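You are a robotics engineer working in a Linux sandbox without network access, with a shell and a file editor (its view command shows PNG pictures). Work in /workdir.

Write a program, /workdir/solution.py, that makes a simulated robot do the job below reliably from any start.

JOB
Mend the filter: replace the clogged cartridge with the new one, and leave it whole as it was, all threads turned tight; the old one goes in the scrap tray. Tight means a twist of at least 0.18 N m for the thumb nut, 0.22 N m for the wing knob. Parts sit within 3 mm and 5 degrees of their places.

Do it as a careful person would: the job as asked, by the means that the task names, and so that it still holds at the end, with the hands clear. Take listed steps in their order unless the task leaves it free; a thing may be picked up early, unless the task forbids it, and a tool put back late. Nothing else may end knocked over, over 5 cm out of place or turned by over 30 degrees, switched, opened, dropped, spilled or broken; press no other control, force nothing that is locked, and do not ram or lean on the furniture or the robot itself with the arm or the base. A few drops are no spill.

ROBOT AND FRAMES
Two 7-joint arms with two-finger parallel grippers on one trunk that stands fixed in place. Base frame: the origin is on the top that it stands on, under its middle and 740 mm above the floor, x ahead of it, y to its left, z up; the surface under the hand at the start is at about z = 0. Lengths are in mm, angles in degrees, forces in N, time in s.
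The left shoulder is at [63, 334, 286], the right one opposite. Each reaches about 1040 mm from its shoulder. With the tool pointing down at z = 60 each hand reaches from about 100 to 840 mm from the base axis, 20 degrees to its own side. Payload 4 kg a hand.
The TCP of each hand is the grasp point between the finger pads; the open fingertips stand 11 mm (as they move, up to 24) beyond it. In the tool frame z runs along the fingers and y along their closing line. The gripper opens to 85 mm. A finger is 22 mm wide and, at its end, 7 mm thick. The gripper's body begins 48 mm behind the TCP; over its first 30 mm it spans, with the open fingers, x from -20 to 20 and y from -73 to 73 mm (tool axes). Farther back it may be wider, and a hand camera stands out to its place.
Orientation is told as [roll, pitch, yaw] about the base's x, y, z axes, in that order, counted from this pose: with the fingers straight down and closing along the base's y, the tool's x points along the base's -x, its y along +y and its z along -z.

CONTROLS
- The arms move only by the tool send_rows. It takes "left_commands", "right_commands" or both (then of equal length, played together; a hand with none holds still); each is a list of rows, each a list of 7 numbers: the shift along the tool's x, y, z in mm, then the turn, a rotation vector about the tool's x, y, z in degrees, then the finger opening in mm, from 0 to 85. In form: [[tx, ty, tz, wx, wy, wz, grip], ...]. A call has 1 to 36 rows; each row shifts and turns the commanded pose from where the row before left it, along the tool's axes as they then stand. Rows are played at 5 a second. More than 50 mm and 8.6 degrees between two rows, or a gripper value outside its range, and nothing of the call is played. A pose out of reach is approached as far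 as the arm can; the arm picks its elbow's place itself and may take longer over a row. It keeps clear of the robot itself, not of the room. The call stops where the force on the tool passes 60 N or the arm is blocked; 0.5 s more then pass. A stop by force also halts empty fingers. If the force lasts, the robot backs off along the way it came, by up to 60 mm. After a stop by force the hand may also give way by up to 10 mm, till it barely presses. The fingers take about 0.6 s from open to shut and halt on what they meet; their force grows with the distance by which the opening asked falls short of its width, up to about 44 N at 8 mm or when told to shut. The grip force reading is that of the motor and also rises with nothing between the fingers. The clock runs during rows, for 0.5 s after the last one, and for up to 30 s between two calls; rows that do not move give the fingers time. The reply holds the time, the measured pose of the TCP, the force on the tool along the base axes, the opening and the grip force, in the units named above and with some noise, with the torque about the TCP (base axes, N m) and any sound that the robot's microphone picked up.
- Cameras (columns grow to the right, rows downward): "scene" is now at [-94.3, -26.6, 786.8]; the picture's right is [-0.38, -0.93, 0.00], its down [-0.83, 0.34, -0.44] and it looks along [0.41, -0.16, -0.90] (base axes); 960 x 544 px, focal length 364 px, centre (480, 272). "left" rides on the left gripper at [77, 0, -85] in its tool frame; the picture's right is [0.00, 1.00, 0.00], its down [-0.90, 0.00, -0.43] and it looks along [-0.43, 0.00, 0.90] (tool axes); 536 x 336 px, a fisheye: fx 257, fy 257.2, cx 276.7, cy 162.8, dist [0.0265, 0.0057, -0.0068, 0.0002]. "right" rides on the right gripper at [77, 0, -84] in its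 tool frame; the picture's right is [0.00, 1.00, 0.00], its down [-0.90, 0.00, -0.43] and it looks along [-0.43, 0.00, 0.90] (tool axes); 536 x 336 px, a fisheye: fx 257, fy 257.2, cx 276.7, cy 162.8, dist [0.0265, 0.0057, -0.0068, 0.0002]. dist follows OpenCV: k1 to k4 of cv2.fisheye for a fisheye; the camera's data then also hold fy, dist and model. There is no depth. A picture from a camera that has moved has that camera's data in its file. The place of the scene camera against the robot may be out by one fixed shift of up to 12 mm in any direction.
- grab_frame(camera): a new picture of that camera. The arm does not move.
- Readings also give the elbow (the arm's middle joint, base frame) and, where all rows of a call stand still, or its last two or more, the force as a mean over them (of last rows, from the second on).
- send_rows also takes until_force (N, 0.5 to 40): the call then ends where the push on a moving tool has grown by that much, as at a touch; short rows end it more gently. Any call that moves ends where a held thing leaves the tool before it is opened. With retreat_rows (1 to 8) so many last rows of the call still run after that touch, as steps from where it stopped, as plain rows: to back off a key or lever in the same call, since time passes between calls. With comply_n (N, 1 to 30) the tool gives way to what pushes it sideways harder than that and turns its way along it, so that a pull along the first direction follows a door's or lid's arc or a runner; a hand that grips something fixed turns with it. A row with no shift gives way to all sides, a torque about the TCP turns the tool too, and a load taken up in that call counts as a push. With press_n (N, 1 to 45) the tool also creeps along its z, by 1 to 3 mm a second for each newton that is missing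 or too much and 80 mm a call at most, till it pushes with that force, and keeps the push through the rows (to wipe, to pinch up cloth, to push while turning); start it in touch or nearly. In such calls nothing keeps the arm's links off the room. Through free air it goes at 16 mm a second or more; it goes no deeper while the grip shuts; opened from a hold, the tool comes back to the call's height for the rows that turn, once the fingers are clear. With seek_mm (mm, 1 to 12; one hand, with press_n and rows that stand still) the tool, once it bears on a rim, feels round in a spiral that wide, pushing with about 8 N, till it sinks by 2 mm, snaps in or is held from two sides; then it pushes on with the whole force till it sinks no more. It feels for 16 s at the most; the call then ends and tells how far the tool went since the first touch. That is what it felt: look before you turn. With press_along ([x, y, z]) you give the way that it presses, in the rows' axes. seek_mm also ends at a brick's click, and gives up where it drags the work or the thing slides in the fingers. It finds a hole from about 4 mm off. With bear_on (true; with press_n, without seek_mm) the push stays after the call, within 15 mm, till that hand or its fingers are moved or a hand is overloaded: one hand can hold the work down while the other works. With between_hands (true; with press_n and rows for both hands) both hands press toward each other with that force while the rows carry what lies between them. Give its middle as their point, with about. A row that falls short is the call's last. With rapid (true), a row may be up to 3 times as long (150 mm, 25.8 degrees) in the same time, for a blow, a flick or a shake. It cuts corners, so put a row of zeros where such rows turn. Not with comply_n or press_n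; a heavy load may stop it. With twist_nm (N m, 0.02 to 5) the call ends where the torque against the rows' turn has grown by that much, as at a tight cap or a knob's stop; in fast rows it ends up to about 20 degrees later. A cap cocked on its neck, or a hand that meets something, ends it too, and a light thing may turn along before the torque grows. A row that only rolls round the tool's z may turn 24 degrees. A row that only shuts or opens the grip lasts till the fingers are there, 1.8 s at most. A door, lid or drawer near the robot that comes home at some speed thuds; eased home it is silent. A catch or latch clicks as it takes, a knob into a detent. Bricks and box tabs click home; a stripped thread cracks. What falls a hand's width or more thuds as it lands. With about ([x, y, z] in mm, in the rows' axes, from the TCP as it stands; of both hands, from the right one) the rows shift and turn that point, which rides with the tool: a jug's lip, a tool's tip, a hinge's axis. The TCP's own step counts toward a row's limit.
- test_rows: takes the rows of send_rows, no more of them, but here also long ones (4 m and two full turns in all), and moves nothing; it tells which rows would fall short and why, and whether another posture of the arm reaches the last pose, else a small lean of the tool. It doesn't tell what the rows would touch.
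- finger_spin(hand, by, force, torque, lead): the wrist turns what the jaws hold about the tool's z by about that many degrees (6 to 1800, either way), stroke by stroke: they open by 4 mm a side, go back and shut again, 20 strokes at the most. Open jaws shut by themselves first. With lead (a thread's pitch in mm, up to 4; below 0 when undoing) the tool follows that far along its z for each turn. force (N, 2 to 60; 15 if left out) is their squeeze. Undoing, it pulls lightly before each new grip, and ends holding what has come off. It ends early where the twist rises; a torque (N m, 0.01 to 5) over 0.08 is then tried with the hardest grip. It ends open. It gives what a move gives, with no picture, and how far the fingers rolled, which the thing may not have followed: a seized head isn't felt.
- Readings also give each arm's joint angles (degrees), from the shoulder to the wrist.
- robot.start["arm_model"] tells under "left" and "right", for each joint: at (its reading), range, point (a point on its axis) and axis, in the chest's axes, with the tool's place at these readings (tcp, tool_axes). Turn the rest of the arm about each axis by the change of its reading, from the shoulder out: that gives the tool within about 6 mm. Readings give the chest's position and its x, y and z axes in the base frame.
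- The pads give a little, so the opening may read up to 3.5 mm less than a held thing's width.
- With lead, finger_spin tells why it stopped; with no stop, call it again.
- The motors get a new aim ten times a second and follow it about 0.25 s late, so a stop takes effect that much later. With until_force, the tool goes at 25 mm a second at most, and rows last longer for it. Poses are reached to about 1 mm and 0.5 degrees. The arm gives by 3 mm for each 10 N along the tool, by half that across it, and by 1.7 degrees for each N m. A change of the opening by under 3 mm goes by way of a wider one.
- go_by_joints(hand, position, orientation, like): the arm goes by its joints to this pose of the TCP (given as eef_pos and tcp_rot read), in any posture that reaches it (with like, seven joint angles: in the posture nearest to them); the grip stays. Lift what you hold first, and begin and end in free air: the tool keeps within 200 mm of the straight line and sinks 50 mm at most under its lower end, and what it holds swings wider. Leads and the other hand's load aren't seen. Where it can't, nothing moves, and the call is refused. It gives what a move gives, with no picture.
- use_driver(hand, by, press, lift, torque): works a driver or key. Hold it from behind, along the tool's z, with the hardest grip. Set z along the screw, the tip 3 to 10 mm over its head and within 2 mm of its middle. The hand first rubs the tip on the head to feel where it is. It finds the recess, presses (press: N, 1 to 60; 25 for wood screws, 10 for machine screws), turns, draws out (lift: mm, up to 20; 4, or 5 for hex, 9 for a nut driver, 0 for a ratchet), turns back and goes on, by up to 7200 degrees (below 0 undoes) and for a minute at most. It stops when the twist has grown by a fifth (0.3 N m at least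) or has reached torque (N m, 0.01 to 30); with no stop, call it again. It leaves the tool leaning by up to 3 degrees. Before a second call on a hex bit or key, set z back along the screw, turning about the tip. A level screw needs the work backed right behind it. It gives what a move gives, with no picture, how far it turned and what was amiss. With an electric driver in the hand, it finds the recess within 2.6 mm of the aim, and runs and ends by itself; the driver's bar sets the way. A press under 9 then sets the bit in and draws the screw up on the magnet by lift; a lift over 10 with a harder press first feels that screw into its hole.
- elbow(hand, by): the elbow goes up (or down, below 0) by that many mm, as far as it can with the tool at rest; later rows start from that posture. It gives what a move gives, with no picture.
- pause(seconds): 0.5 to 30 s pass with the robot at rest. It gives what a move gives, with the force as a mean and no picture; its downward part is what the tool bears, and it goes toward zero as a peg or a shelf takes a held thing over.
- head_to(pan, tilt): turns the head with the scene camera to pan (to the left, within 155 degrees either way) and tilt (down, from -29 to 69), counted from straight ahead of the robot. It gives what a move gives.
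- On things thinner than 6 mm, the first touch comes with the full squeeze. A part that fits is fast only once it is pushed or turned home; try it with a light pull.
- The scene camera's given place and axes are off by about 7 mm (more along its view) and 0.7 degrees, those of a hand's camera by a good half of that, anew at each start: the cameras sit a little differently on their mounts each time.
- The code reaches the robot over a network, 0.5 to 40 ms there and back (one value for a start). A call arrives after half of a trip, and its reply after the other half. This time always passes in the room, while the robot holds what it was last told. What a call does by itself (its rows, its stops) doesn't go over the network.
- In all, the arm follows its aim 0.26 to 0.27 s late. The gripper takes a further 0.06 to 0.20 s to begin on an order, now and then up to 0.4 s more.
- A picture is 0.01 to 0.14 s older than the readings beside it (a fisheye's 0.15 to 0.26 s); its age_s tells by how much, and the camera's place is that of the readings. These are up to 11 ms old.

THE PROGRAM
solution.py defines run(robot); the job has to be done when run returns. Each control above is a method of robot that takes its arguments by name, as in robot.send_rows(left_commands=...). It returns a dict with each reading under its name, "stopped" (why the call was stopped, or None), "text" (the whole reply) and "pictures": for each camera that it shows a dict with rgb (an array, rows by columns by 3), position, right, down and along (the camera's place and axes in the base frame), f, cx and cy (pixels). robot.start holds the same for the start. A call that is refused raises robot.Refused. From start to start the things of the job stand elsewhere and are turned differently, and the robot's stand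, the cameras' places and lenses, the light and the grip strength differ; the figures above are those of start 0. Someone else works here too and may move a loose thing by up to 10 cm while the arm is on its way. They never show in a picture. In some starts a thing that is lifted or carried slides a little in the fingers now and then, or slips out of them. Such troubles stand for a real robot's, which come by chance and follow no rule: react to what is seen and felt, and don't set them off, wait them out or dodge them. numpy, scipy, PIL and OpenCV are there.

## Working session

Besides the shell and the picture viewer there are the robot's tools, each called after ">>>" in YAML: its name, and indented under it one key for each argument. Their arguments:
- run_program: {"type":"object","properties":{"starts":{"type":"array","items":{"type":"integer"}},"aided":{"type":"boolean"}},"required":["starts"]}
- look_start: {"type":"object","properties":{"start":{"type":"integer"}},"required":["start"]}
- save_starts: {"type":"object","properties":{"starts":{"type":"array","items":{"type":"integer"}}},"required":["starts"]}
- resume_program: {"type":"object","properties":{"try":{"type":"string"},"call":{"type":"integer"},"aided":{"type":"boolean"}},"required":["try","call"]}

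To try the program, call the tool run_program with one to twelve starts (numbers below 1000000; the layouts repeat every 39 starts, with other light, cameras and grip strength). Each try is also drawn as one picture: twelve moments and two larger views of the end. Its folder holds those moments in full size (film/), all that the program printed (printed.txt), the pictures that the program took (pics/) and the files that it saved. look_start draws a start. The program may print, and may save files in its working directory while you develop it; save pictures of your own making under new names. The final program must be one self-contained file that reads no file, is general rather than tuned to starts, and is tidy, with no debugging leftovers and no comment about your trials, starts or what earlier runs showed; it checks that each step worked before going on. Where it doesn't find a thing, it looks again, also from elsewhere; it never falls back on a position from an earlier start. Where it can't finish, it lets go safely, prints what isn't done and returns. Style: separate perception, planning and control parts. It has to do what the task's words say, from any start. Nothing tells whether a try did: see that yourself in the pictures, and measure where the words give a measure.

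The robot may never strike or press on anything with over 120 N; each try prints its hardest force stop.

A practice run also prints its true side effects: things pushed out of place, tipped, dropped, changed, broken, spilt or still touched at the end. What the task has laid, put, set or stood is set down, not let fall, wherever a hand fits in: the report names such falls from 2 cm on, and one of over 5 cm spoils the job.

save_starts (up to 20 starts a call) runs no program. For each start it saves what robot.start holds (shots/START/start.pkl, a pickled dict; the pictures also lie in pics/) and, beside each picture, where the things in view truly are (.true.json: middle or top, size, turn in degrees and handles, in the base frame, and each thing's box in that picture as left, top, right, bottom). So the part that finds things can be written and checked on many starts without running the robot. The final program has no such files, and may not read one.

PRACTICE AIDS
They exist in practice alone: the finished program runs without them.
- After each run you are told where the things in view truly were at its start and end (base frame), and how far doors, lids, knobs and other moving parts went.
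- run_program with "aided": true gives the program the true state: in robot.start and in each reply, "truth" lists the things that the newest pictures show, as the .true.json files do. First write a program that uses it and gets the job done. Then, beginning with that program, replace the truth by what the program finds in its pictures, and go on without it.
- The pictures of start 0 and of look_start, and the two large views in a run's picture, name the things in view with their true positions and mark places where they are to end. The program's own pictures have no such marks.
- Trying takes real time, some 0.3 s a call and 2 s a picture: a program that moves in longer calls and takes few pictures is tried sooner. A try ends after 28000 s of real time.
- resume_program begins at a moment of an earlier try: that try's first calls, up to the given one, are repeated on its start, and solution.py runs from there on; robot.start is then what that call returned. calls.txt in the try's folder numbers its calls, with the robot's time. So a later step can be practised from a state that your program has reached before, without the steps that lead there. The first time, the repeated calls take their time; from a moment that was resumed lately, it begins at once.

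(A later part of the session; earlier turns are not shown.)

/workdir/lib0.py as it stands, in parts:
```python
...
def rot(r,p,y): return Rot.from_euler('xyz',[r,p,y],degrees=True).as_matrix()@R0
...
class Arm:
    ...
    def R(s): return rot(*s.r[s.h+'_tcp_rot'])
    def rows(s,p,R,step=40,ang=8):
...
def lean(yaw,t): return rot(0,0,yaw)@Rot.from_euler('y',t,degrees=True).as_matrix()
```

>>> resume_program:
  try: "runs/023_start0"
  call: 26

```text
start 0: the program ran to its end; ended at 86 s after 32 calls; force stops 0; side effects: none; picture: runs/024_start0/film.png
truly, at the start (base frame, mm): new cartridge middle [389.0, -147.0, 20.0], turned -105.0 degrees; filter bowl middle [215.0, 0.0, 72.0], turned -90.0 degrees; thumb nut middle [215.0, 0.0, 84.0], turned -90.0 degrees; wing knob middle [215.0, 0.0, 128.0], turned -90.0 degrees; clogged cartridge middle [215.0, 0.0, 55.0], turned -90.0 degrees; scrap tray top [270.0, -320.0, 4.0], turned -90.0 degrees; leaflet middle [579.0, -115.0, 133.0], turned -89.0 degrees; scrap tray middle [270.0, -320.0, 20.0], turned -90.0 degrees
truly, at the end (base frame, mm): new cartridge middle [389.0, -147.0, 20.0], turned -105.0 degrees; filter bowl middle [215.0, 0.0, 72.0], turned -90.0 degrees; thumb nut middle [215.0, 0.0, 84.0], turned -90.0 degrees; wing knob middle [215.0, 0.0, 128.0], turned -90.0 degrees; clogged cartridge middle [215.0, 0.0, 55.0], turned -90.0 degrees; scrap tray top [270.0, -320.0, 4.0], turned -90.0 degrees; scrap tray middle [270.0, -320.0, 20.0], turned -90.0 degrees; leaflet middle [579.0, -115.0, 133.0], turned -89.0 degrees
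p=214.9 2.5 142.4 r=0.1 0.3 90.0 F=4.8 -0.6 -4.2 T=0.0 0.14 0.05 gap=20.0 gf=43.2 q7=25.9  
still
t=56.8 p=214.9 2.5 142.4 r=0.2 0.3 90.0 F=3.5 -0.2 -4.9 T=-0.04 0.1 0.03 gap=20.0 gf=43.9 q7=25.9  
t=57.9 p=214.9 2.5 142.4 r=0.2 0.3 90.0 F=3.7 -1.7 -4.5 T=-0.02 0.13 -0.03 gap=20.0 gf=43.4 q7=26.0  
open
t=59.5 p=214.8 2.1 142.4 r=0.2 0.4 90.0 F=-1.2 -0.1 -0.4 T=0.01 -0.03 -0.01 gap=60.5 gf=0.1 q7=26.0  
t=60.6 p=214.9 2.2 142.3 r=0.2 0.4 90.0 F=0.0 -0.1 0.4 T=0.02 0.0 0.0 gap=60.5 gf=0.1 q7=26.0  
t=61.6 p=213.7 1.4 146.3 r=0.2 0.4 90.0 F=0.4 -0.2 -0.4 T=0.02 -0.01 0.01 gap=59.8 gf=0.0 q7=25.7  
t=62.5 p=213.8 1.5 146.1 r=0.2 0.3 90.0 F=0.8 -0.4 0.3 T=0.02 0.03 0.02 gap=59.8 gf=0.0 q7=25.7  
t=63.5 p=213.8 0.2 146.0 r=0.2 0.3 90.0 F=0.5 0.2 0.6 T=-0.02 -0.03 0.0 gap=59.8 gf=0.1 q7=25.6  
t=64.4 p=213.8 0.3 146.0 r=0.2 0.4 90.0 F=-0.9 0.4 -0.1 T=0.04 0.02 -0.01 gap=59.8 gf=0.0 q7=25.6  
t=65.3 p=213.8 0.3 146.0 r=0.2 0.4 90.0 F=-0.3 0.4 -0.2 T=0.02 -0.02 0.02 gap=59.8 gf=0.1 q7=25.6  
t=66.3 p=212.7 0.3 145.8 r=0.2 0.3 90.0 F=-0.3 -0.3 0.7 T=-0.01 0.01 -0.03 gap=59.8 gf=0.0 q7=25.5  
t=67.2 p=213.9 0.1 145.7 r=0.2 0.4 90.0 F=0.2 1.0 0.5 T=0.0 0.02 -0.02 gap=59.8 gf=0.0 q7=25.6  
t=68.2 p=212.7 0.3 145.8 r=0.2 0.4 90.0 F=-0.8 0.4 -0.5 T=0.0 0.0 -0.05 gap=59.8 gf=0.1 q7=25.5  
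t=69.1 p=212.7 0.3 145.8 r=0.2 0.4 90.0 F=0.0 1.1 0.7 T=0.02 -0.02 -0.04 gap=59.8 gf=0.1 q7=25.5  
t=70.1 p=212.7 0.4 145.8 r=0.2 0.3 90.0 F=0.5 0.0 0.7 T=0.02 0.04 0.0 gap=59.8 gf=0.1 q7=25.5  
t=71.0 p=212.8 1.5 145.8 r=0.2 0.4 90.0 F=0.8 0.6 -0.4 T=0.0 0.0 0.0 gap=59.8 gf=0.1 q7=25.5  
t=71.9 p=212.7 1.3 147.0 r=0.2 0.4 90.0 F=-0.3 0.2 -0.6 T=-0.03 0.03 0.02 gap=60.4 gf=0.0 q7=25.5  
t=75.0 p=212.0 -0.2 146.1 r=0.3 -0.3 -89.9 F=0.5 -0.1 0.1 T=0.03 -0.01 -0.02 gap=59.9 gf=0.0 q7=-103.8  
t=75.7 p=212.2 -0.2 146.3 r=0.2 -0.4 -90.1 F=0.8 0.4 -0.1 T=0.0 -0.02 0.0 gap=59.9 gf=0.0 q7=-103.5  
t=78.4 p=213.3 0.2 147.8 r=0.0 0.3 90.0 F=0.2 -0.5 -0.5 T=0.0 0.01 -0.03 gap=59.9 gf=0.1 q7=-7.6  
t=79.2 p=213.0 0.4 147.8 r=-0.1 0.3 90.0 F=-0.2 -0.2 0.4 T=-0.03 0.01 0.02 gap=59.9 gf=0.1 q7=-7.6  
t=82.0 p=212.1 -0.6 147.3 r=0.3 -0.3 -89.9 F=-0.6 1.1 -0.1 T=0.03 -0.01 -0.02 gap=59.9 gf=0.0 q7=-103.7  
t=82.7 p=212.3 -0.2 147.2 r=0.1 -0.2 -90.1 F=-0.5 0.2 0.2 T=0.0 0.02 0.01 gap=59.9 gf=0.0 q7=-103.6  
t=85.5 p=213.3 -0.4 147.8 r=-0.1 0.3 89.7 F=-0.1 0.6 0.8 T=-0.01 0.0 0.02 gap=59.9 gf=0.1 q7=-7.4  
t=86.2 p=213.1 -0.3 147.6 r=0.0 0.3 90.0 F=-0.1 0.0 0.4 T=-0.01 0.01 0.01 gap=59.9 gf=0.1 q7=-7.6
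```

```bash
cd /workdir && cut -c1-150 runs/024_start0/printed.txt
```

```text
still
t=46.7 p=214.9 2.4 142.4 r=0.0 0.3 89.9 F=-0.1 2.8 1.2 T=0.03 -0.01 -0.02 gap=20.0 gf=43.6 q7=25.8  
y+2
t=48.0 p=214.9 2.5 142.4 r=0.0 0.3 90.1 F=6.1 1.8 0.3 T=0.02 0.15 -0.01 gap=20.0 gf=43.4 q7=25.7  
still
t=49.1 p=214.9 2.5 142.4 r=0.1 0.4 90.1 F=6.5 1.1 -0.1 T=0.01 0.11 0.03 gap=20.0 gf=43.8 q7=25.8  
t=50.3 p=214.9 2.5 142.4 r=0.0 0.4 90.1 F=6.2 2.2 0.0 T=0.05 0.12 0.04 gap=20.0 gf=43.7 q7=25.7  
y+1
t=51.6 p=214.9 2.5 142.4 r=0.0 0.4 90.1 F=8.0 2.4 -0.2 T=0.03 0.11 0.03 gap=20.0 gf=44.1 q7=25.6  
y+.01
t=53.0 p=214.9 2.5 142.4 r=0.0 0.4 90.2 F=8.3 1.9 0.0 T=0.05 0.13 0.05 gap=20.0 gf=44.0 q7=25.6  
y-3
t=54.3 p=214.9 2.5 142.4 r=0.0 0.4 90.1 F=3.3 0.4 0.6 T=-0.01 0.06 0.07 gap=20.0 gf=44.1 q7=25.7  
z-3
t=55.6 p=214.9 2.5 142.4 r=0.1 0.3 90.0 F=4.8 -0.6 -4.2 T=0.0 0.14 0.05 gap=20.0 gf=43.2 q7=25.9  
still
t=56.8 p=214.9 2.5 142.4 r=0.2 0.3 90.0 F=3.5 -0.2 -4.9 T=-0.04 0.1 0.03 gap=20.0 gf=43.9 q7=25.9  
t=57.9 p=214.9 2.5 142.4 r=0.2 0.3 90.0 F=3.7 -1.7 -4.5 T=-0.02 0.13 -0.03 gap=20.0 gf=43.4 q7=26.0  
open
t=59.5 p=214.8 2.1 142.4 r=0.2 0.4 90.0 F=-1.2 -0.1 -0.4 T=0.01 -0.03 -0.01 gap=60.5 gf=0.1 q7=26.0  
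t=60.6 p=214.9 2.2 142.3 r=0.2 0.4 90.0 F=0.0 -0.1 0.4 T=0.02 0.0 0.0 gap=60.5 gf=0.1 q7=26.0  
t=61.6 p=213.7 1.4 146.3 r=0.2 0.4 90.0 F=0.4 -0.2 -0.4 T=0.02 -0.01 0.01 gap=59.8 gf=0.0 q7=25.7  
t=62.5 p=213.8 1.5 146.1 r=0.2 0.3 90.0 F=0.8 -0.4 0.3 T=0.02 0.03 0.02 gap=59.8 gf=0.0 q7=25.7  
t=63.5 p=213.8 0.2 146.0 r=0.2 0.3 90.0 F=0.5 0.2 0.6 T=-0.02 -0.03 0.0 gap=59.8 gf=0.1 q7=25.6  
t=64.4 p=213.8 0.3 146.0 r=0.2 0.4 90.0 F=-0.9 0.4 -0.1 T=0.04 0.02 -0.01 gap=59.8 gf=0.0 q7=25.6  
t=65.3 p=213.8 0.3 146.0 r=0.2 0.4 90.0 F=-0.3 0.4 -0.2 T=0.02 -0.02 0.02 gap=59.8 gf=0.1 q7=25.6  
t=66.3 p=212.7 0.3 145.8 r=0.2 0.3 90.0 F=-0.3 -0.3 0.7 T=-0.01 0.01 -0.03 gap=59.8 gf=0.0 q7=25.5  
t=67.2 p=213.9 0.1 145.7 r=0.2 0.4 90.0 F=0.2 1.0 0.5 T=0.0 0.02 -0.02 gap=59.8 gf=0.0 q7=25.6  
t=68.2 p=212.7 0.3 145.8 r=0.2 0.4 90.0 F=-0.8 0.4 -0.5 T=0.0 0.0 -0.05 gap=59.8 gf=0.1 q7=25.5  
t=69.1 p=212.7 0.3 145.8 r=0.2 0.4 90.0 F=0.0 1.1 0.7 T=0.02 -0.02 -0.04 gap=59.8 gf=0.1 q7=25.5  
t=70.1 p=212.7 0.4 145.8 r=0.2 0.3 90.0 F=0.5 0.0 0.7 T=0.02 0.04 0.0 gap=59.8 gf=0.1 q7=25.5  
t=71.0 p=212.8 1.5 145.8 r=0.2 0.4 90.0 F=0.8 0.6 -0.4 T=0.0 0.0 0.0 gap=59.8 gf=0.1 q7=25.5  
t=71.9 p=212.7 1.3 147.0 r=0.2 0.4 90.0 F=-0.3 0.2 -0.6 T=-0.03 0.03 0.02 gap=60.4 gf=0.0 q7=25.5  
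t=75.0 p=212.0 -0.2 146.1 r=0.3 -0.3 -89.9 F=0.5 -0.1 0.1 T=0.03 -0.01 -0.02 gap=59.9 gf=0.0 q7=-103.8  
t=75.7 p=212.2 -0.2 146.3 r=0.2 -0.4 -90.1 F=0.8 0.4 -0.1 T=0.0 -0.02 0.0 gap=59.9 gf=0.0 q7=-103.5  
t=78.4 p=213.3 0.2 147.8 r=0.0 0.3 90.0 F=0.2 -0.5 -0.5 T=0.0 0.01 -0.03 gap=59.9 gf=0.1 q7=-7.6  
t=79.2 p=213.0 0.4 147.8 r=-0.1 0.3 90.0 F=-0.2 -0.2 0.4 T=-0.03 0.01 0.02 gap=59.9 gf=0.1 q7=-7.6  
t=82.0 p=212.1 -0.6 147.3 r=0.3 -0.3 -89.9 F=-0.6 1.1 -0.1 T=0.03 -0.01 -0.02 gap=59.9 gf=0.0 q7=-103.7  
t=82.7 p=212.3 -0.2 147.2 r=0.1 -0.2 -90.1 F=-0.5 0.2 0.2 T=0.0 0.02 0.01 gap=59.9 gf=0.0 q7=-103.6  
t=85.5 p=213.3 -0.4 147.8 r=-0.1 0.3 89.7 F=-0.1 0.6 0.8 T=-0.01 0.0 0.02 gap=59.9 gf=0.1 q7=-7.4  
t=86.2 p=213.1 -0.3 147.6 r=0.0 0.3 90.0 F=-0.1 0.0 0.4 T=-0.01 0.01 0.01 gap=59.9 gf=0.1 q7=-7.6  
```

```bash
cd /workdir && cat > exp.py <<'E'
def run(robot):
    A=Arm(robot,'left'); A.grip=60
    S={'p':np.array([214.71,1.29,143.]),'R':rot(0,0,90)}
    def err(tag):
        print(tag,A.r['clock'],'err',(A.p-S['p']).round(1),np.degrees(Rot.from_matrix(A.R@S['R'].T).as_rotvec()).round(1),'F',A.r['left_contact_force'],A.r['stopped'] and 'STOP')
    def raw(rows,tag,**k):
        A.r=robot.send_rows(left_commands=rows,**k)
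        for r in rows:
            S['p']=S['p']+S['R']@r[:3]; S['R']=S['R']@Rot.from_rotvec(r[3:6],degrees=True).as_matrix()
        err(tag)
    def to(p,R,tag,step=40,tail=[],**k):
        p=np.array(p,float); w=Rot.from_matrix(S['R'].T@R).as_rotvec(); n=int(max(1,np.ceil(np.linalg.norm(p-S['p'])/step),np.ceil(np.degrees(np.linalg.norm(w))/8)))
        Rc=S['R']; rows=[]
        for i in range(n):
            rows.append([*map(float,Rc.T@(p-S['p'])/n),*map(float,np.degrees(w)/n),A.grip]); Rc=Rc@Rot.from_rotvec(w/n).as_matrix()
        raw(rows+tail,tag,**k)
    z=lambda d=0:[0,0,d,0,0,0,A.grip]
    def sync(): S['p']=A.p; S['R']=A.R
    raw([z()],'open')
    to([215,0,220],rot(0,0,90),'up'); raw([z()]*2,' zeros'); raw([z(.02),z(-.02)],' .02'); raw([z(.2),z(-.2)],' .2'); raw([z(.5),z(-.5)],' .5')
    to([350,160,150],lean(130,35),'fast'); raw([z()]*2,' zeros'); raw([z(.02),z(-.02)],' .02'); raw([z(.2),z(-.2)],' .2'); raw([z(.5),z(-.5)],' .5')
    to([215,0,220],rot(0,0,60),'fast+zeros',tail=[z()]*2); raw([z(.2),z(-.2)],' .2')
    to([350,160,150],lean(130,35),'fast+tail',tail=[z(.2),z(-.2)]); raw([z(.2),z(-.2)],' .2')
    to([215,0,220],rot(0,0,60),'fast+tail',tail=[z(.2),z(-.2)])
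    to([215,0,170],rot(0,0,60),'slow',step=12); to([215,0,220],rot(0,0,60),'slow',step=12)
    A.r=robot.elbow(hand='left',by=-30); err('elbow'); to([215,0,200],rot(0,0,60),'slow',step=8)
    A.r=robot.elbow(hand='left',by=300); err('elbow'); to([215,0,220],rot(0,0,60),'slow',step=8)
    to([330,120,60],rot(0,0,120),'fast',tail=[z(.2),z(-.2)])
    to([330,120,30],rot(0,0,120),'slow',step=10)
    for k in range(3):
        to([330,120,5],rot(0,0,120),'touch',step=4,until_force=4); print('   at',A.p); sync()
        to(A.p+[0,0,15],A.R,'rise from measured',step=5); raw([z(.2),z(-.2)],' .2')
E
cat lib0.py exp.py > solution.py
```

```text
(no output)
```

>>> resume_program:
  try: "runs/023_start0"
  call: 26

```text
start 0: the program ran to its end; ended at 96 s after 33 calls; force stops 0; side effects: none; picture: runs/025_start0/film.png
truly, at the start (base frame, mm): new cartridge middle [389.0, -147.0, 20.0], turned -105.0 degrees; filter bowl middle [215.0, 0.0, 72.0], turned -90.0 degrees; thumb nut middle [215.0, 0.0, 84.0], turned -90.0 degrees; wing knob middle [215.0, 0.0, 128.0], turned -90.0 degrees; clogged cartridge middle [215.0, 0.0, 55.0], turned -90.0 degrees; scrap tray top [270.0, -320.0, 4.0], turned -90.0 degrees; leaflet middle [579.0, -115.0, 133.0], turned -89.0 degrees; scrap tray middle [270.0, -320.0, 20.0], turned -90.0 degrees
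truly, at the end (base frame, mm): new cartridge middle [389.0, -147.0, 20.0], turned -105.0 degrees; filter bowl middle [215.0, 0.0, 72.0], turned -90.0 degrees; thumb nut middle [215.0, 0.0, 84.0], turned -90.0 degrees; wing knob middle [215.0, 0.0, 128.0], turned -90.0 degrees; clogged cartridge middle [215.0, 0.0, 55.0], turned -90.0 degrees; scrap tray top [270.0, -320.0, 4.0], turned -90.0 degrees; leaflet middle [579.0, -115.0, 133.0], turned -89.0 degrees; scrap tray middle [270.0, -320.0, 20.0], turned -90.0 degrees

up 48.1 err [-1.9  2.  -0.1] [-0.6 -0.1 -0.1] F [0.1, -0.3, -0.1] None
 zeros 49.1 err [-1.6  2.2 -0.8] [-0.3  0.  -0.1] F [0.9, 0.1, -0.8] None
 .02 50.0 err [-1.6  2.2 -0.8] [-0.3  0.  -0.1] F [0.4, -0.2, 0.8] None
 .2 51.0 err [-1.7  1.  -0.8] [-0.4  0.  -0.1] F [0.2, -0.1, 0.5] None
 .5 51.9 err [-1.3  0.7 -1.3] [-0.3  0.  -0.1] F [0.7, 0.4, 0.1] None
fast 54.7 err [-26.  -28.5  10.6] [ 5.7  2.4 -6.8] F [-0.7, 0.3, 0.6] None
 zeros 55.7 err [-26.  -28.7  10.7] [ 5.6  2.4 -6.9] F [0.6, -0.1, 0.3] None
 .02 56.6 err [-26.  -28.7  10.7] [ 5.6  2.4 -6.9] F [0.4, 0.5, -0.6] None
 .2 57.6 err [-25.1 -28.6  10.4] [ 5.6  2.4 -6.8] F [0.3, 0.4, 0.4] None
 .5 58.5 err [-23.8 -28.5  10.5] [ 5.6  2.4 -6.8] F [0.1, -1.2, -0.1] None
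fast+zeros 61.9 err [-40.6 -19.1   0.7] [ 5.6  1.9 -6.7] F [-0.1, 0.4, 0.0] None
 .2 62.9 err [-41.5 -17.7   0.9] [ 5.5  1.9 -6.7] F [-0.3, 0.2, -0.5] None
fast+tail 66.2 err [-24.5 -28.6  11.5] [ 5.8  2.2 -6.8] F [0.2, 0.4, -0.3] None
 .2 67.2 err [-24.5 -28.6  12.5] [ 5.8  2.2 -6.8] F [-0.4, -0.6, -0.6] None
fast+tail 70.6 err [-39.9 -15.7   1.1] [ 5.9  2.1 -6.9] F [0.6, 0.7, -0.3] None
slow 72.2 err [-42.8 -11.8   2.2] [ 5.9  2.1 -6.9] F [-0.6, -0.3, -0.3] None
slow 73.8 err [-41.5 -16.7   2. ] [ 5.8  2.1 -6.9] F [0.4, -0.3, 0.1] None
elbow 75.8 err [-41.4 -16.6   1.6] [ 5.8  2.1 -6.9] F [-0.1, -0.8, 0.4] None
slow 76.9 err [-41.8 -15.8   0.9] [ 6.   2.2 -6.9] F [0.7, 0.5, 0.9] None
elbow 78.7 err [-41.7 -15.7   1.3] [ 5.8  2.1 -6.9] F [0.5, 0.4, 0.8] None
slow 79.8 err [-40.9 -16.5   1.4] [ 5.8  2.1 -6.9] F [0.8, 0.1, 0.4] None
fast 82.4 err [-31.2 -15.4   9.7] [ 5.6  1.9 -6.9] F [-0.1, -0.1, 0.4] None
slow 83.7 err [-31.9 -12.7   9.9] [ 5.6  1.9 -6.9] F [0.4, 0.6, -0.5] None
touch 85.7 err [-33.1 -11.2  15.3] [ 5.6  2.  -6.9] F [0.3, 0.5, 1.1] STOP
   at [296.9 108.8  20.3]
rise from measured 86.8 err [-0.8  0.9  0.6] [ 0.  -0.1 -0. ] F [-0.5, -0.4, 0.1] None
 .2 87.8 err [0.4 1.2 0.5] [ 0.  -0.1 -0. ] F [-0.2, 0.4, -0.8] None
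touch 90.0 err [-15.4  -4.1  14.6] [ 3.   1.3 -3. ] F [-0.8, 0.1, 0.2] STOP
   at [314.6 115.9  19.6]
rise from measured 91.1 err [ 0.2 -0.8  0.1] [-0.5 -0.   0. ] F [-0.8, 0.4, 0.1] None
 .2 92.1 err [ 0.2 -0.8  0.1] [-0.5 -0.   0. ] F [0.2, 0.7, 0.0] None
touch 94.0 err [-7.4 -3.3 14.1] [ 0.4  0.  -1.2] F [0.2, 0.0, 0.5] STOP
   at [322.6 116.7  19.1]
rise from measured 95.1 err [ 0.3 -0.5  0.4] [ 0.  -0.1  0.5] F [0.4, 0.5, -0.4] None
 .2 96.1 err [ 0.2 -0.2  1.3] [ 0.  -0.1  0.5] F [-0.1, 0.8, -0.5] None
```

```bash
cd /workdir && cut -c1-150 runs/025_start0/printed.txt | head -12
```

```text
open 47.2 err [ 0.2  0.8 -0.5] [-0.3  0.  -0.1] F [-0.6, 0.2, 0.6] None
up 48.1 err [-1.9  2.  -0.1] [-0.6 -0.1 -0.1] F [0.1, -0.3, -0.1] None
 zeros 49.1 err [-1.6  2.2 -0.8] [-0.3  0.  -0.1] F [0.9, 0.1, -0.8] None
 .02 50.0 err [-1.6  2.2 -0.8] [-0.3  0.  -0.1] F [0.4, -0.2, 0.8] None
 .2 51.0 err [-1.7  1.  -0.8] [-0.4  0.  -0.1] F [0.2, -0.1, 0.5] None
 .5 51.9 err [-1.3  0.7 -1.3] [-0.3  0.  -0.1] F [0.7, 0.4, 0.1] None
fast 54.7 err [-26.  -28.5  10.6] [ 5.7  2.4 -6.8] F [-0.7, 0.3, 0.6] None
 zeros 55.7 err [-26.  -28.7  10.7] [ 5.6  2.4 -6.9] F [0.6, -0.1, 0.3] None
 .02 56.6 err [-26.  -28.7  10.7] [ 5.6  2.4 -6.9] F [0.4, 0.5, -0.6] None
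 .2 57.6 err [-25.1 -28.6  10.4] [ 5.6  2.4 -6.8] F [0.3, 0.4, 0.4] None
 .5 58.5 err [-23.8 -28.5  10.5] [ 5.6  2.4 -6.8] F [0.1, -1.2, -0.1] None
fast+zeros 61.9 err [-40.6 -19.1   0.7] [ 5.6  1.9 -6.7] F [-0.1, 0.4, 0.0] None
```

```bash
cd /workdir; ls; ls runs | tail -8; wc -l src/*.py; cat mk.py dev.py; cat src/a_base.py
```

```text
cam.py
core.py
dev.py
exp.py
kin.py
lib0.py
mk.py
mont.py
pics
runs
shots
solution.py
src
start0
t1.py
t2.py
t3.py
t4.py
t5.py
t_util.py
tab.py
tri.py
018_start0
019_start0
020_start0
021_start0
022_start0
023_start0
024_start0
025_start0
  201 src/a_base.py
  320 src/b_see.py
  170 src/c_plan.py
  543 src/d_control.py
 1234 total
import sys,glob
src=''.join(open(f).read() for f in sorted(glob.glob('src/[a-y]_*.py')))
open('core.py','w').write(src)
extra=''.join(open(f).read() for f in sys.argv[1:] if f!='-')
if len(sys.argv)>1: open('solution.py','w').write(src+extra)


# ---------------- development hooks (not part of the final program) ----------------
import pickle as _pk, time as _time, sys as _sys
_call = Link.call
_state = {'last': {}, 'n': 0, 'rel': None, 'job': None, 'log': []}
_NAMES = {'bowl': 'filter bowl'}
def _dev_call(self, control, **arguments):
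    reply = _call(self, control, **arguments)
    _state['n'] += 1
    job = _state['job']
    T = {t['name']: t for t in reply.get('truth', []) if 'centre' in t}
    held = job.hand.holding if job and job.hand else None
    if reply.get('stopped') and 'until_force' not in arguments and 'twist_nm' not in arguments or reply.get('heard') or 'out of reach' in reply.get('text', '') and control != 'elbow':
        print(f"    [call {_state['n']} {control}] stopped={reply.get('stopped')} heard={reply.get('heard')}", [l[:200] for l in reply['text'].split('\n') if 'out of reach' in l])
    for name, t in T.items():
        old = _state['last'].get(name)
        if held and name == _NAMES.get(held.name, held.name):
            h = job.hand
            rel = (np.array(t['centre']) - h.position) @ turn('z', h.pose[3])
            rel = np.r_[rel, t['tilt']]
            if _state['rel'] is None or _state['rel'][0] != name or np.abs(rel - _state['rel'][1]).max() > 1.6:
                print(f"    [call {_state['n']} t={self.reading['clock']}] in hand {name}: {rel.round(1)} tcp z {h.position[2]} gap {h.gap}")
                _state['rel'] = (name, rel)
        elif old and (np.linalg.norm(np.subtract(t['centre'], old['centre'])) > 3 or abs(t['tilt'] - old['tilt']) > 3):
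            print(f"    [call {_state['n']} t={self.reading['clock']}] MOVED {name}: {old['centre']} -> {t['centre']} tilt {t['tilt']} yaw {t['yaw']}", job.hand.position if job.hand else '')
        _state['last'][name] = t
    if control == 'grab_frame':
        f = _sys._getframe(3)
        _state['log'].append(dict(n=_state['n'], camera=arguments['camera'], pic=reply['pictures'][arguments['camera']],
            reading={k: v for k, v in self.reading.items() if k not in ('pictures', 'text', 'truth')}, truth=dict(_state['last']),
            held=held and held.name, hang=job.hand and job.hand.hang, mount=job.eyes.mount.copy(), where=f.f_code.co_name + '/' + f.f_back.f_code.co_name,
            part=getattr(f.f_locals.get('part'), 'name', None), side=job.hand and job.hand.side))
    return reply
Link.call = _dev_call
_init = Job.__init__
def _dev_init(self, robot):
    _init(self, robot); _state['job'] = self
    _state['last'].update({t['name']: t for t in robot.start.get('truth', []) if 'centre' in t})
Job.__init__ = _dev_init
_run = run
def run(robot):
    t = _time.time()
    try:
        _run(robot)
    finally:
        _pk.dump(_state['log'], open('log.pkl', 'wb'))
        print('real time', round(_time.time() - t), 'calls', _state['n'])
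"""Mend the pump inlet filter: swap its cartridge and turn both threads tight.

The file has four parts: what is known of the things, perception, planning and control.
Lengths are in mm, angles in degrees. A tool pose is (x, y, z, yaw, lean): the fingers
close across the yaw's direction, and the wrist leans towards it.
"""
from dataclasses import dataclass

import cv2
import numpy as np
from scipy import ndimage
from scipy.optimize import least_squares, minimize
from scipy.spatial.transform import Rotation


class Trouble(Exception):
    """A step of the job could not be done."""


# ======================================================================================
# Geometry and the things of the job
# ======================================================================================

def wrap(angle, period=360.0):
    return (angle + period / 2) % period - period / 2


def heading(angle):
    angle = np.radians(angle)
    return np.stack([np.cos(angle), np.sin(angle)], -1)


def bearing(vector):
    return np.degrees(np.arctan2(vector[1], vector[0]))


def turn(axis, angle):
    return Rotation.from_euler(axis, angle, degrees=True).as_matrix()


def tool_axes(yaw, lean):
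    """The tool's x, y and z as columns; takes arrays as well."""
    yaw, lean = np.broadcast_arrays(np.radians(yaw), np.radians(lean))
    cy, sy, cl, sl = np.cos(yaw), np.sin(yaw), np.cos(lean), np.sin(lean)
    rows = [[-cl * cy, -sy, -sl * cy], [-cl * sy, cy, -sl * sy], [sl, 0 * sl, -cl]]
    return np.stack([np.stack(row, -1) for row in rows], -2)


def ring(radius, z, count=32):
    return np.c_[radius * heading(np.arange(count) * 360.0 / count), np.full(count, float(z))]


def cylinder(radius, bottom, top):
    return np.vstack([ring(radius, bottom), ring(radius, top)])


def rectangle(half_x, half_y, z, count=6):
    corners = np.array([[1, 1], [-1, 1], [-1, -1], [1, -1], [1, 1]]) * [half_x, half_y]
    outline = np.vstack([np.linspace(a, b, count, endpoint=False) for a, b in zip(corners, corners[1:])])
    return np.c_[outline, np.full(len(outline), float(z))]


def box(half_x, half_y, bottom, top):
    return np.vstack([rectangle(half_x, half_y, bottom), rectangle(half_x, half_y, top)])


@dataclass(eq=False)
class Part:
    """A loose thing. Its own frame has the origin in the middle of its foot, z up."""
    name: str
    colour: str
    solids: list            # convex pieces that have this colour
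    radius: float
    height: float
    seat: float = 0.0       # height of its foot in the whole filter
    grip: float = 0.0       # height of the TCP over its foot
    width: float = 0.0      # between the fingers
    opening: float = 0.0    # that lets go of it
    lean: float = 0.0       # of the hand that holds it
    pitch: float = 0.0      # of its thread
    travel: float = 0.0     # along its thread, from seated to free
    twist: float = 0.0      # N m at which the wrist stops tightening it
    is_round: bool = True

    @property
    def body(self):
        """One convex piece that holds all of it."""
        return cylinder(self.radius, 0, self.height) if self.is_round else np.vstack(self.solids)


KNOB = Part("wing knob", "red", [cylinder(10, 0, 24), box(23, 3.3, 8, 24)],
            radius=23, height=24, seat=116, grip=27, width=20, opening=60,
            pitch=1.0, travel=6.2, twist=0.6, is_round=False)
BOWL = Part("bowl", "black", [cylinder(17, 72, 88)],
            radius=46, height=88, seat=28, grip=99, width=34, opening=62)
NUT = Part("thumb nut", "brass", [cylinder(24.5, 0, 3), cylinder(12.5, 0, 19)],
           radius=25, height=19, seat=75, grip=29, width=24.5, opening=42,
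           pitch=1.25, travel=7.8, twist=0.4)
OLD, NEW = (Part(name, "black", [cylinder(28, 0, 40)],
                 radius=28, height=40, seat=35, grip=27, width=55.3, opening=80, lean=35)
            for name in ("clogged cartridge", "new cartridge"))
TRAY = Part("scrap tray", "yellow", [box(75, 65, 0, 40)], radius=95, height=40, is_round=False)

REACH = 1150.0              # nothing farther from the robot belongs to the job
TRAY_FLOOR = 4.0
ROD_TOP = 130.0
PLATE = (77.0, 65.0, 5.0)   # half length along the hose barbs, half width, thickness
FILTER_SOLIDS = [box(*PLATE[:2], 0, 8), box(97, 9, 8, 26), cylinder(50, 0, 36), cylinder(4, 0, ROD_TOP)]


@dataclass
class Place:
    """Where a thing is: the middle of its foot, and its axes as columns."""
    origin: np.ndarray
    axes: np.ndarray

    @classmethod
    def upright(cls, xy, z=0.0, yaw=0.0):
        return cls(np.array([xy[0], xy[1], z], float), turn("z", yaw))

    @property
    def xy(self):
        return self.origin[:2]

    @property
    def yaw(self):
        return bearing(self.axes[:, 0])

    @property
    def tilt(self):
        return np.degrees(np.arccos(np.clip(self.axes[2, 2], -1, 1)))

    def put(self, points):
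        return np.asarray(points) @ self.axes.T + self.origin


class Kinematics:
    """One arm's joints and links; all methods work on many postures at once."""

    HAND = np.array([[0, 45, -8, 14], [0, -45, -8, 14], [0, 52, -38, 20], [0, -52, -38, 20],
                     [0, 50, -65, 24], [0, -50, -65, 24], [0, 0, -70, 26], [0, 0, -110, 42],
                     [77, 0, -85, 20], [50, 0, -105, 20], [55, 25, -160, 28], [55, -25, -160, 28],
                     [0, 0, -150, 46], [0, 0, -200, 48], [0, 0, -255, 48]], float)

    def __init__(self, start, side):
        model = start["arm_model"][side]
        chest, origin = np.array(start["chest axes"]).T, np.array(start["chest position"])
        self.zero = np.array(model["at"], float)
        self.limits = np.array(model["range"], float)
        self.points = np.array(model["point"]) @ chest.T + origin
        self.directions = np.array(model["axis"]) @ chest.T
        self.directions /= np.linalg.norm(self.directions, axis=1, keepdims=True)
        self.tcp = chest @ model["tcp"] + origin
        self.axes = chest @ np.array(model["tool_axes"]).T
        self.shoulder = self.points[1]

    def forward(self, joints):
        """The TCP, the tool's axes, and a point and the direction of each joint's axis."""
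        spin, shift = np.tile(np.eye(3), (len(joints), 1, 1)), np.zeros((len(joints), 3))
        points, directions = [], []
        for point, direction, angle in zip(self.points, self.directions, np.radians(joints - self.zero).T):
            points.append(spin @ point + shift)
            directions.append(spin @ direction)
            spin = spin @ Rotation.from_rotvec(np.outer(angle, direction)).as_matrix()
            shift = points[-1] - spin @ point
        return spin @ self.tcp + shift, spin @ self.axes, np.stack(points, 1), np.stack(directions, 1)

    def follow(self, joints, poses):
        """One step of least joint motion towards the poses, as the arm's controller takes it."""
        tcp, axes, points, directions = self.forward(joints)
        jacobian = np.concatenate([np.cross(directions, tcp[:, None] - points) / 1000, directions], 2)
        twist = tool_axes(poses[:, 3], poses[:, 4]) @ axes.transpose(0, 2, 1)
        error = np.c_[(poses[:, :3] - tcp) / 1000, Rotation.from_matrix(twist).as_rotvec()]
        gram = jacobian.transpose(0, 2, 1) @ jacobian + 2e-5 * np.eye(6)
        return joints + np.degrees(jacobian @ np.linalg.solve(gram, error[..., None]))[..., 0]

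    def balls(self, joints):
        """The TCP, and balls (x, y, z, radius) that stand for the hand, forearm and upper arm."""
        tcp, axes, points, _ = self.forward(joints)
        hand = self.HAND[:, :3] @ axes.transpose(0, 2, 1) + tcp[:, None]
        share = np.linspace(0, 1, 7)[:-1, None]
        links = [points[:, [a]] + share * (points[:, [b]] - points[:, [a]]) for a, b in ((5, 3), (3, 1))]
        radii = np.r_[self.HAND[:, 3], np.full(2 * len(share), 54.0)]
        centres = np.concatenate([hand, *links], 1)
        return tcp, np.concatenate([centres, np.tile(radii[:, None], (len(joints), 1, 1))], 2)

    def elbow_swing(self, joints):
        """How far the elbow is from the upright plane through the shoulder and the wrist."""
        points = self.forward(joints)[2]
        wrist, elbow = (points[:, joint, :2] - points[:, 1, :2] for joint in (5, 3))
        return (wrist[:, 0] * elbow[:, 1] - wrist[:, 1] * elbow[:, 0]) / np.linalg.norm(wrist, axis=1)

    def base_balls(self):
        return np.array([[*self.shoulder[:2], z, 54.0] for z in np.linspace(0, self.shoulder[2], 8)])


def stand_balls():
    """Balls that stand for the post between the arms and the pole that carries the head."""
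    post = [[0, 0, 25, 54], [45, 0, 92, 30], [10, 0, 92, 32], [-30, 0, 70, 45]]
    pole = np.linspace([-20, 0, 120, 24], [-150, 0, 660, 24], 20)
    return np.vstack([post, pole])
```

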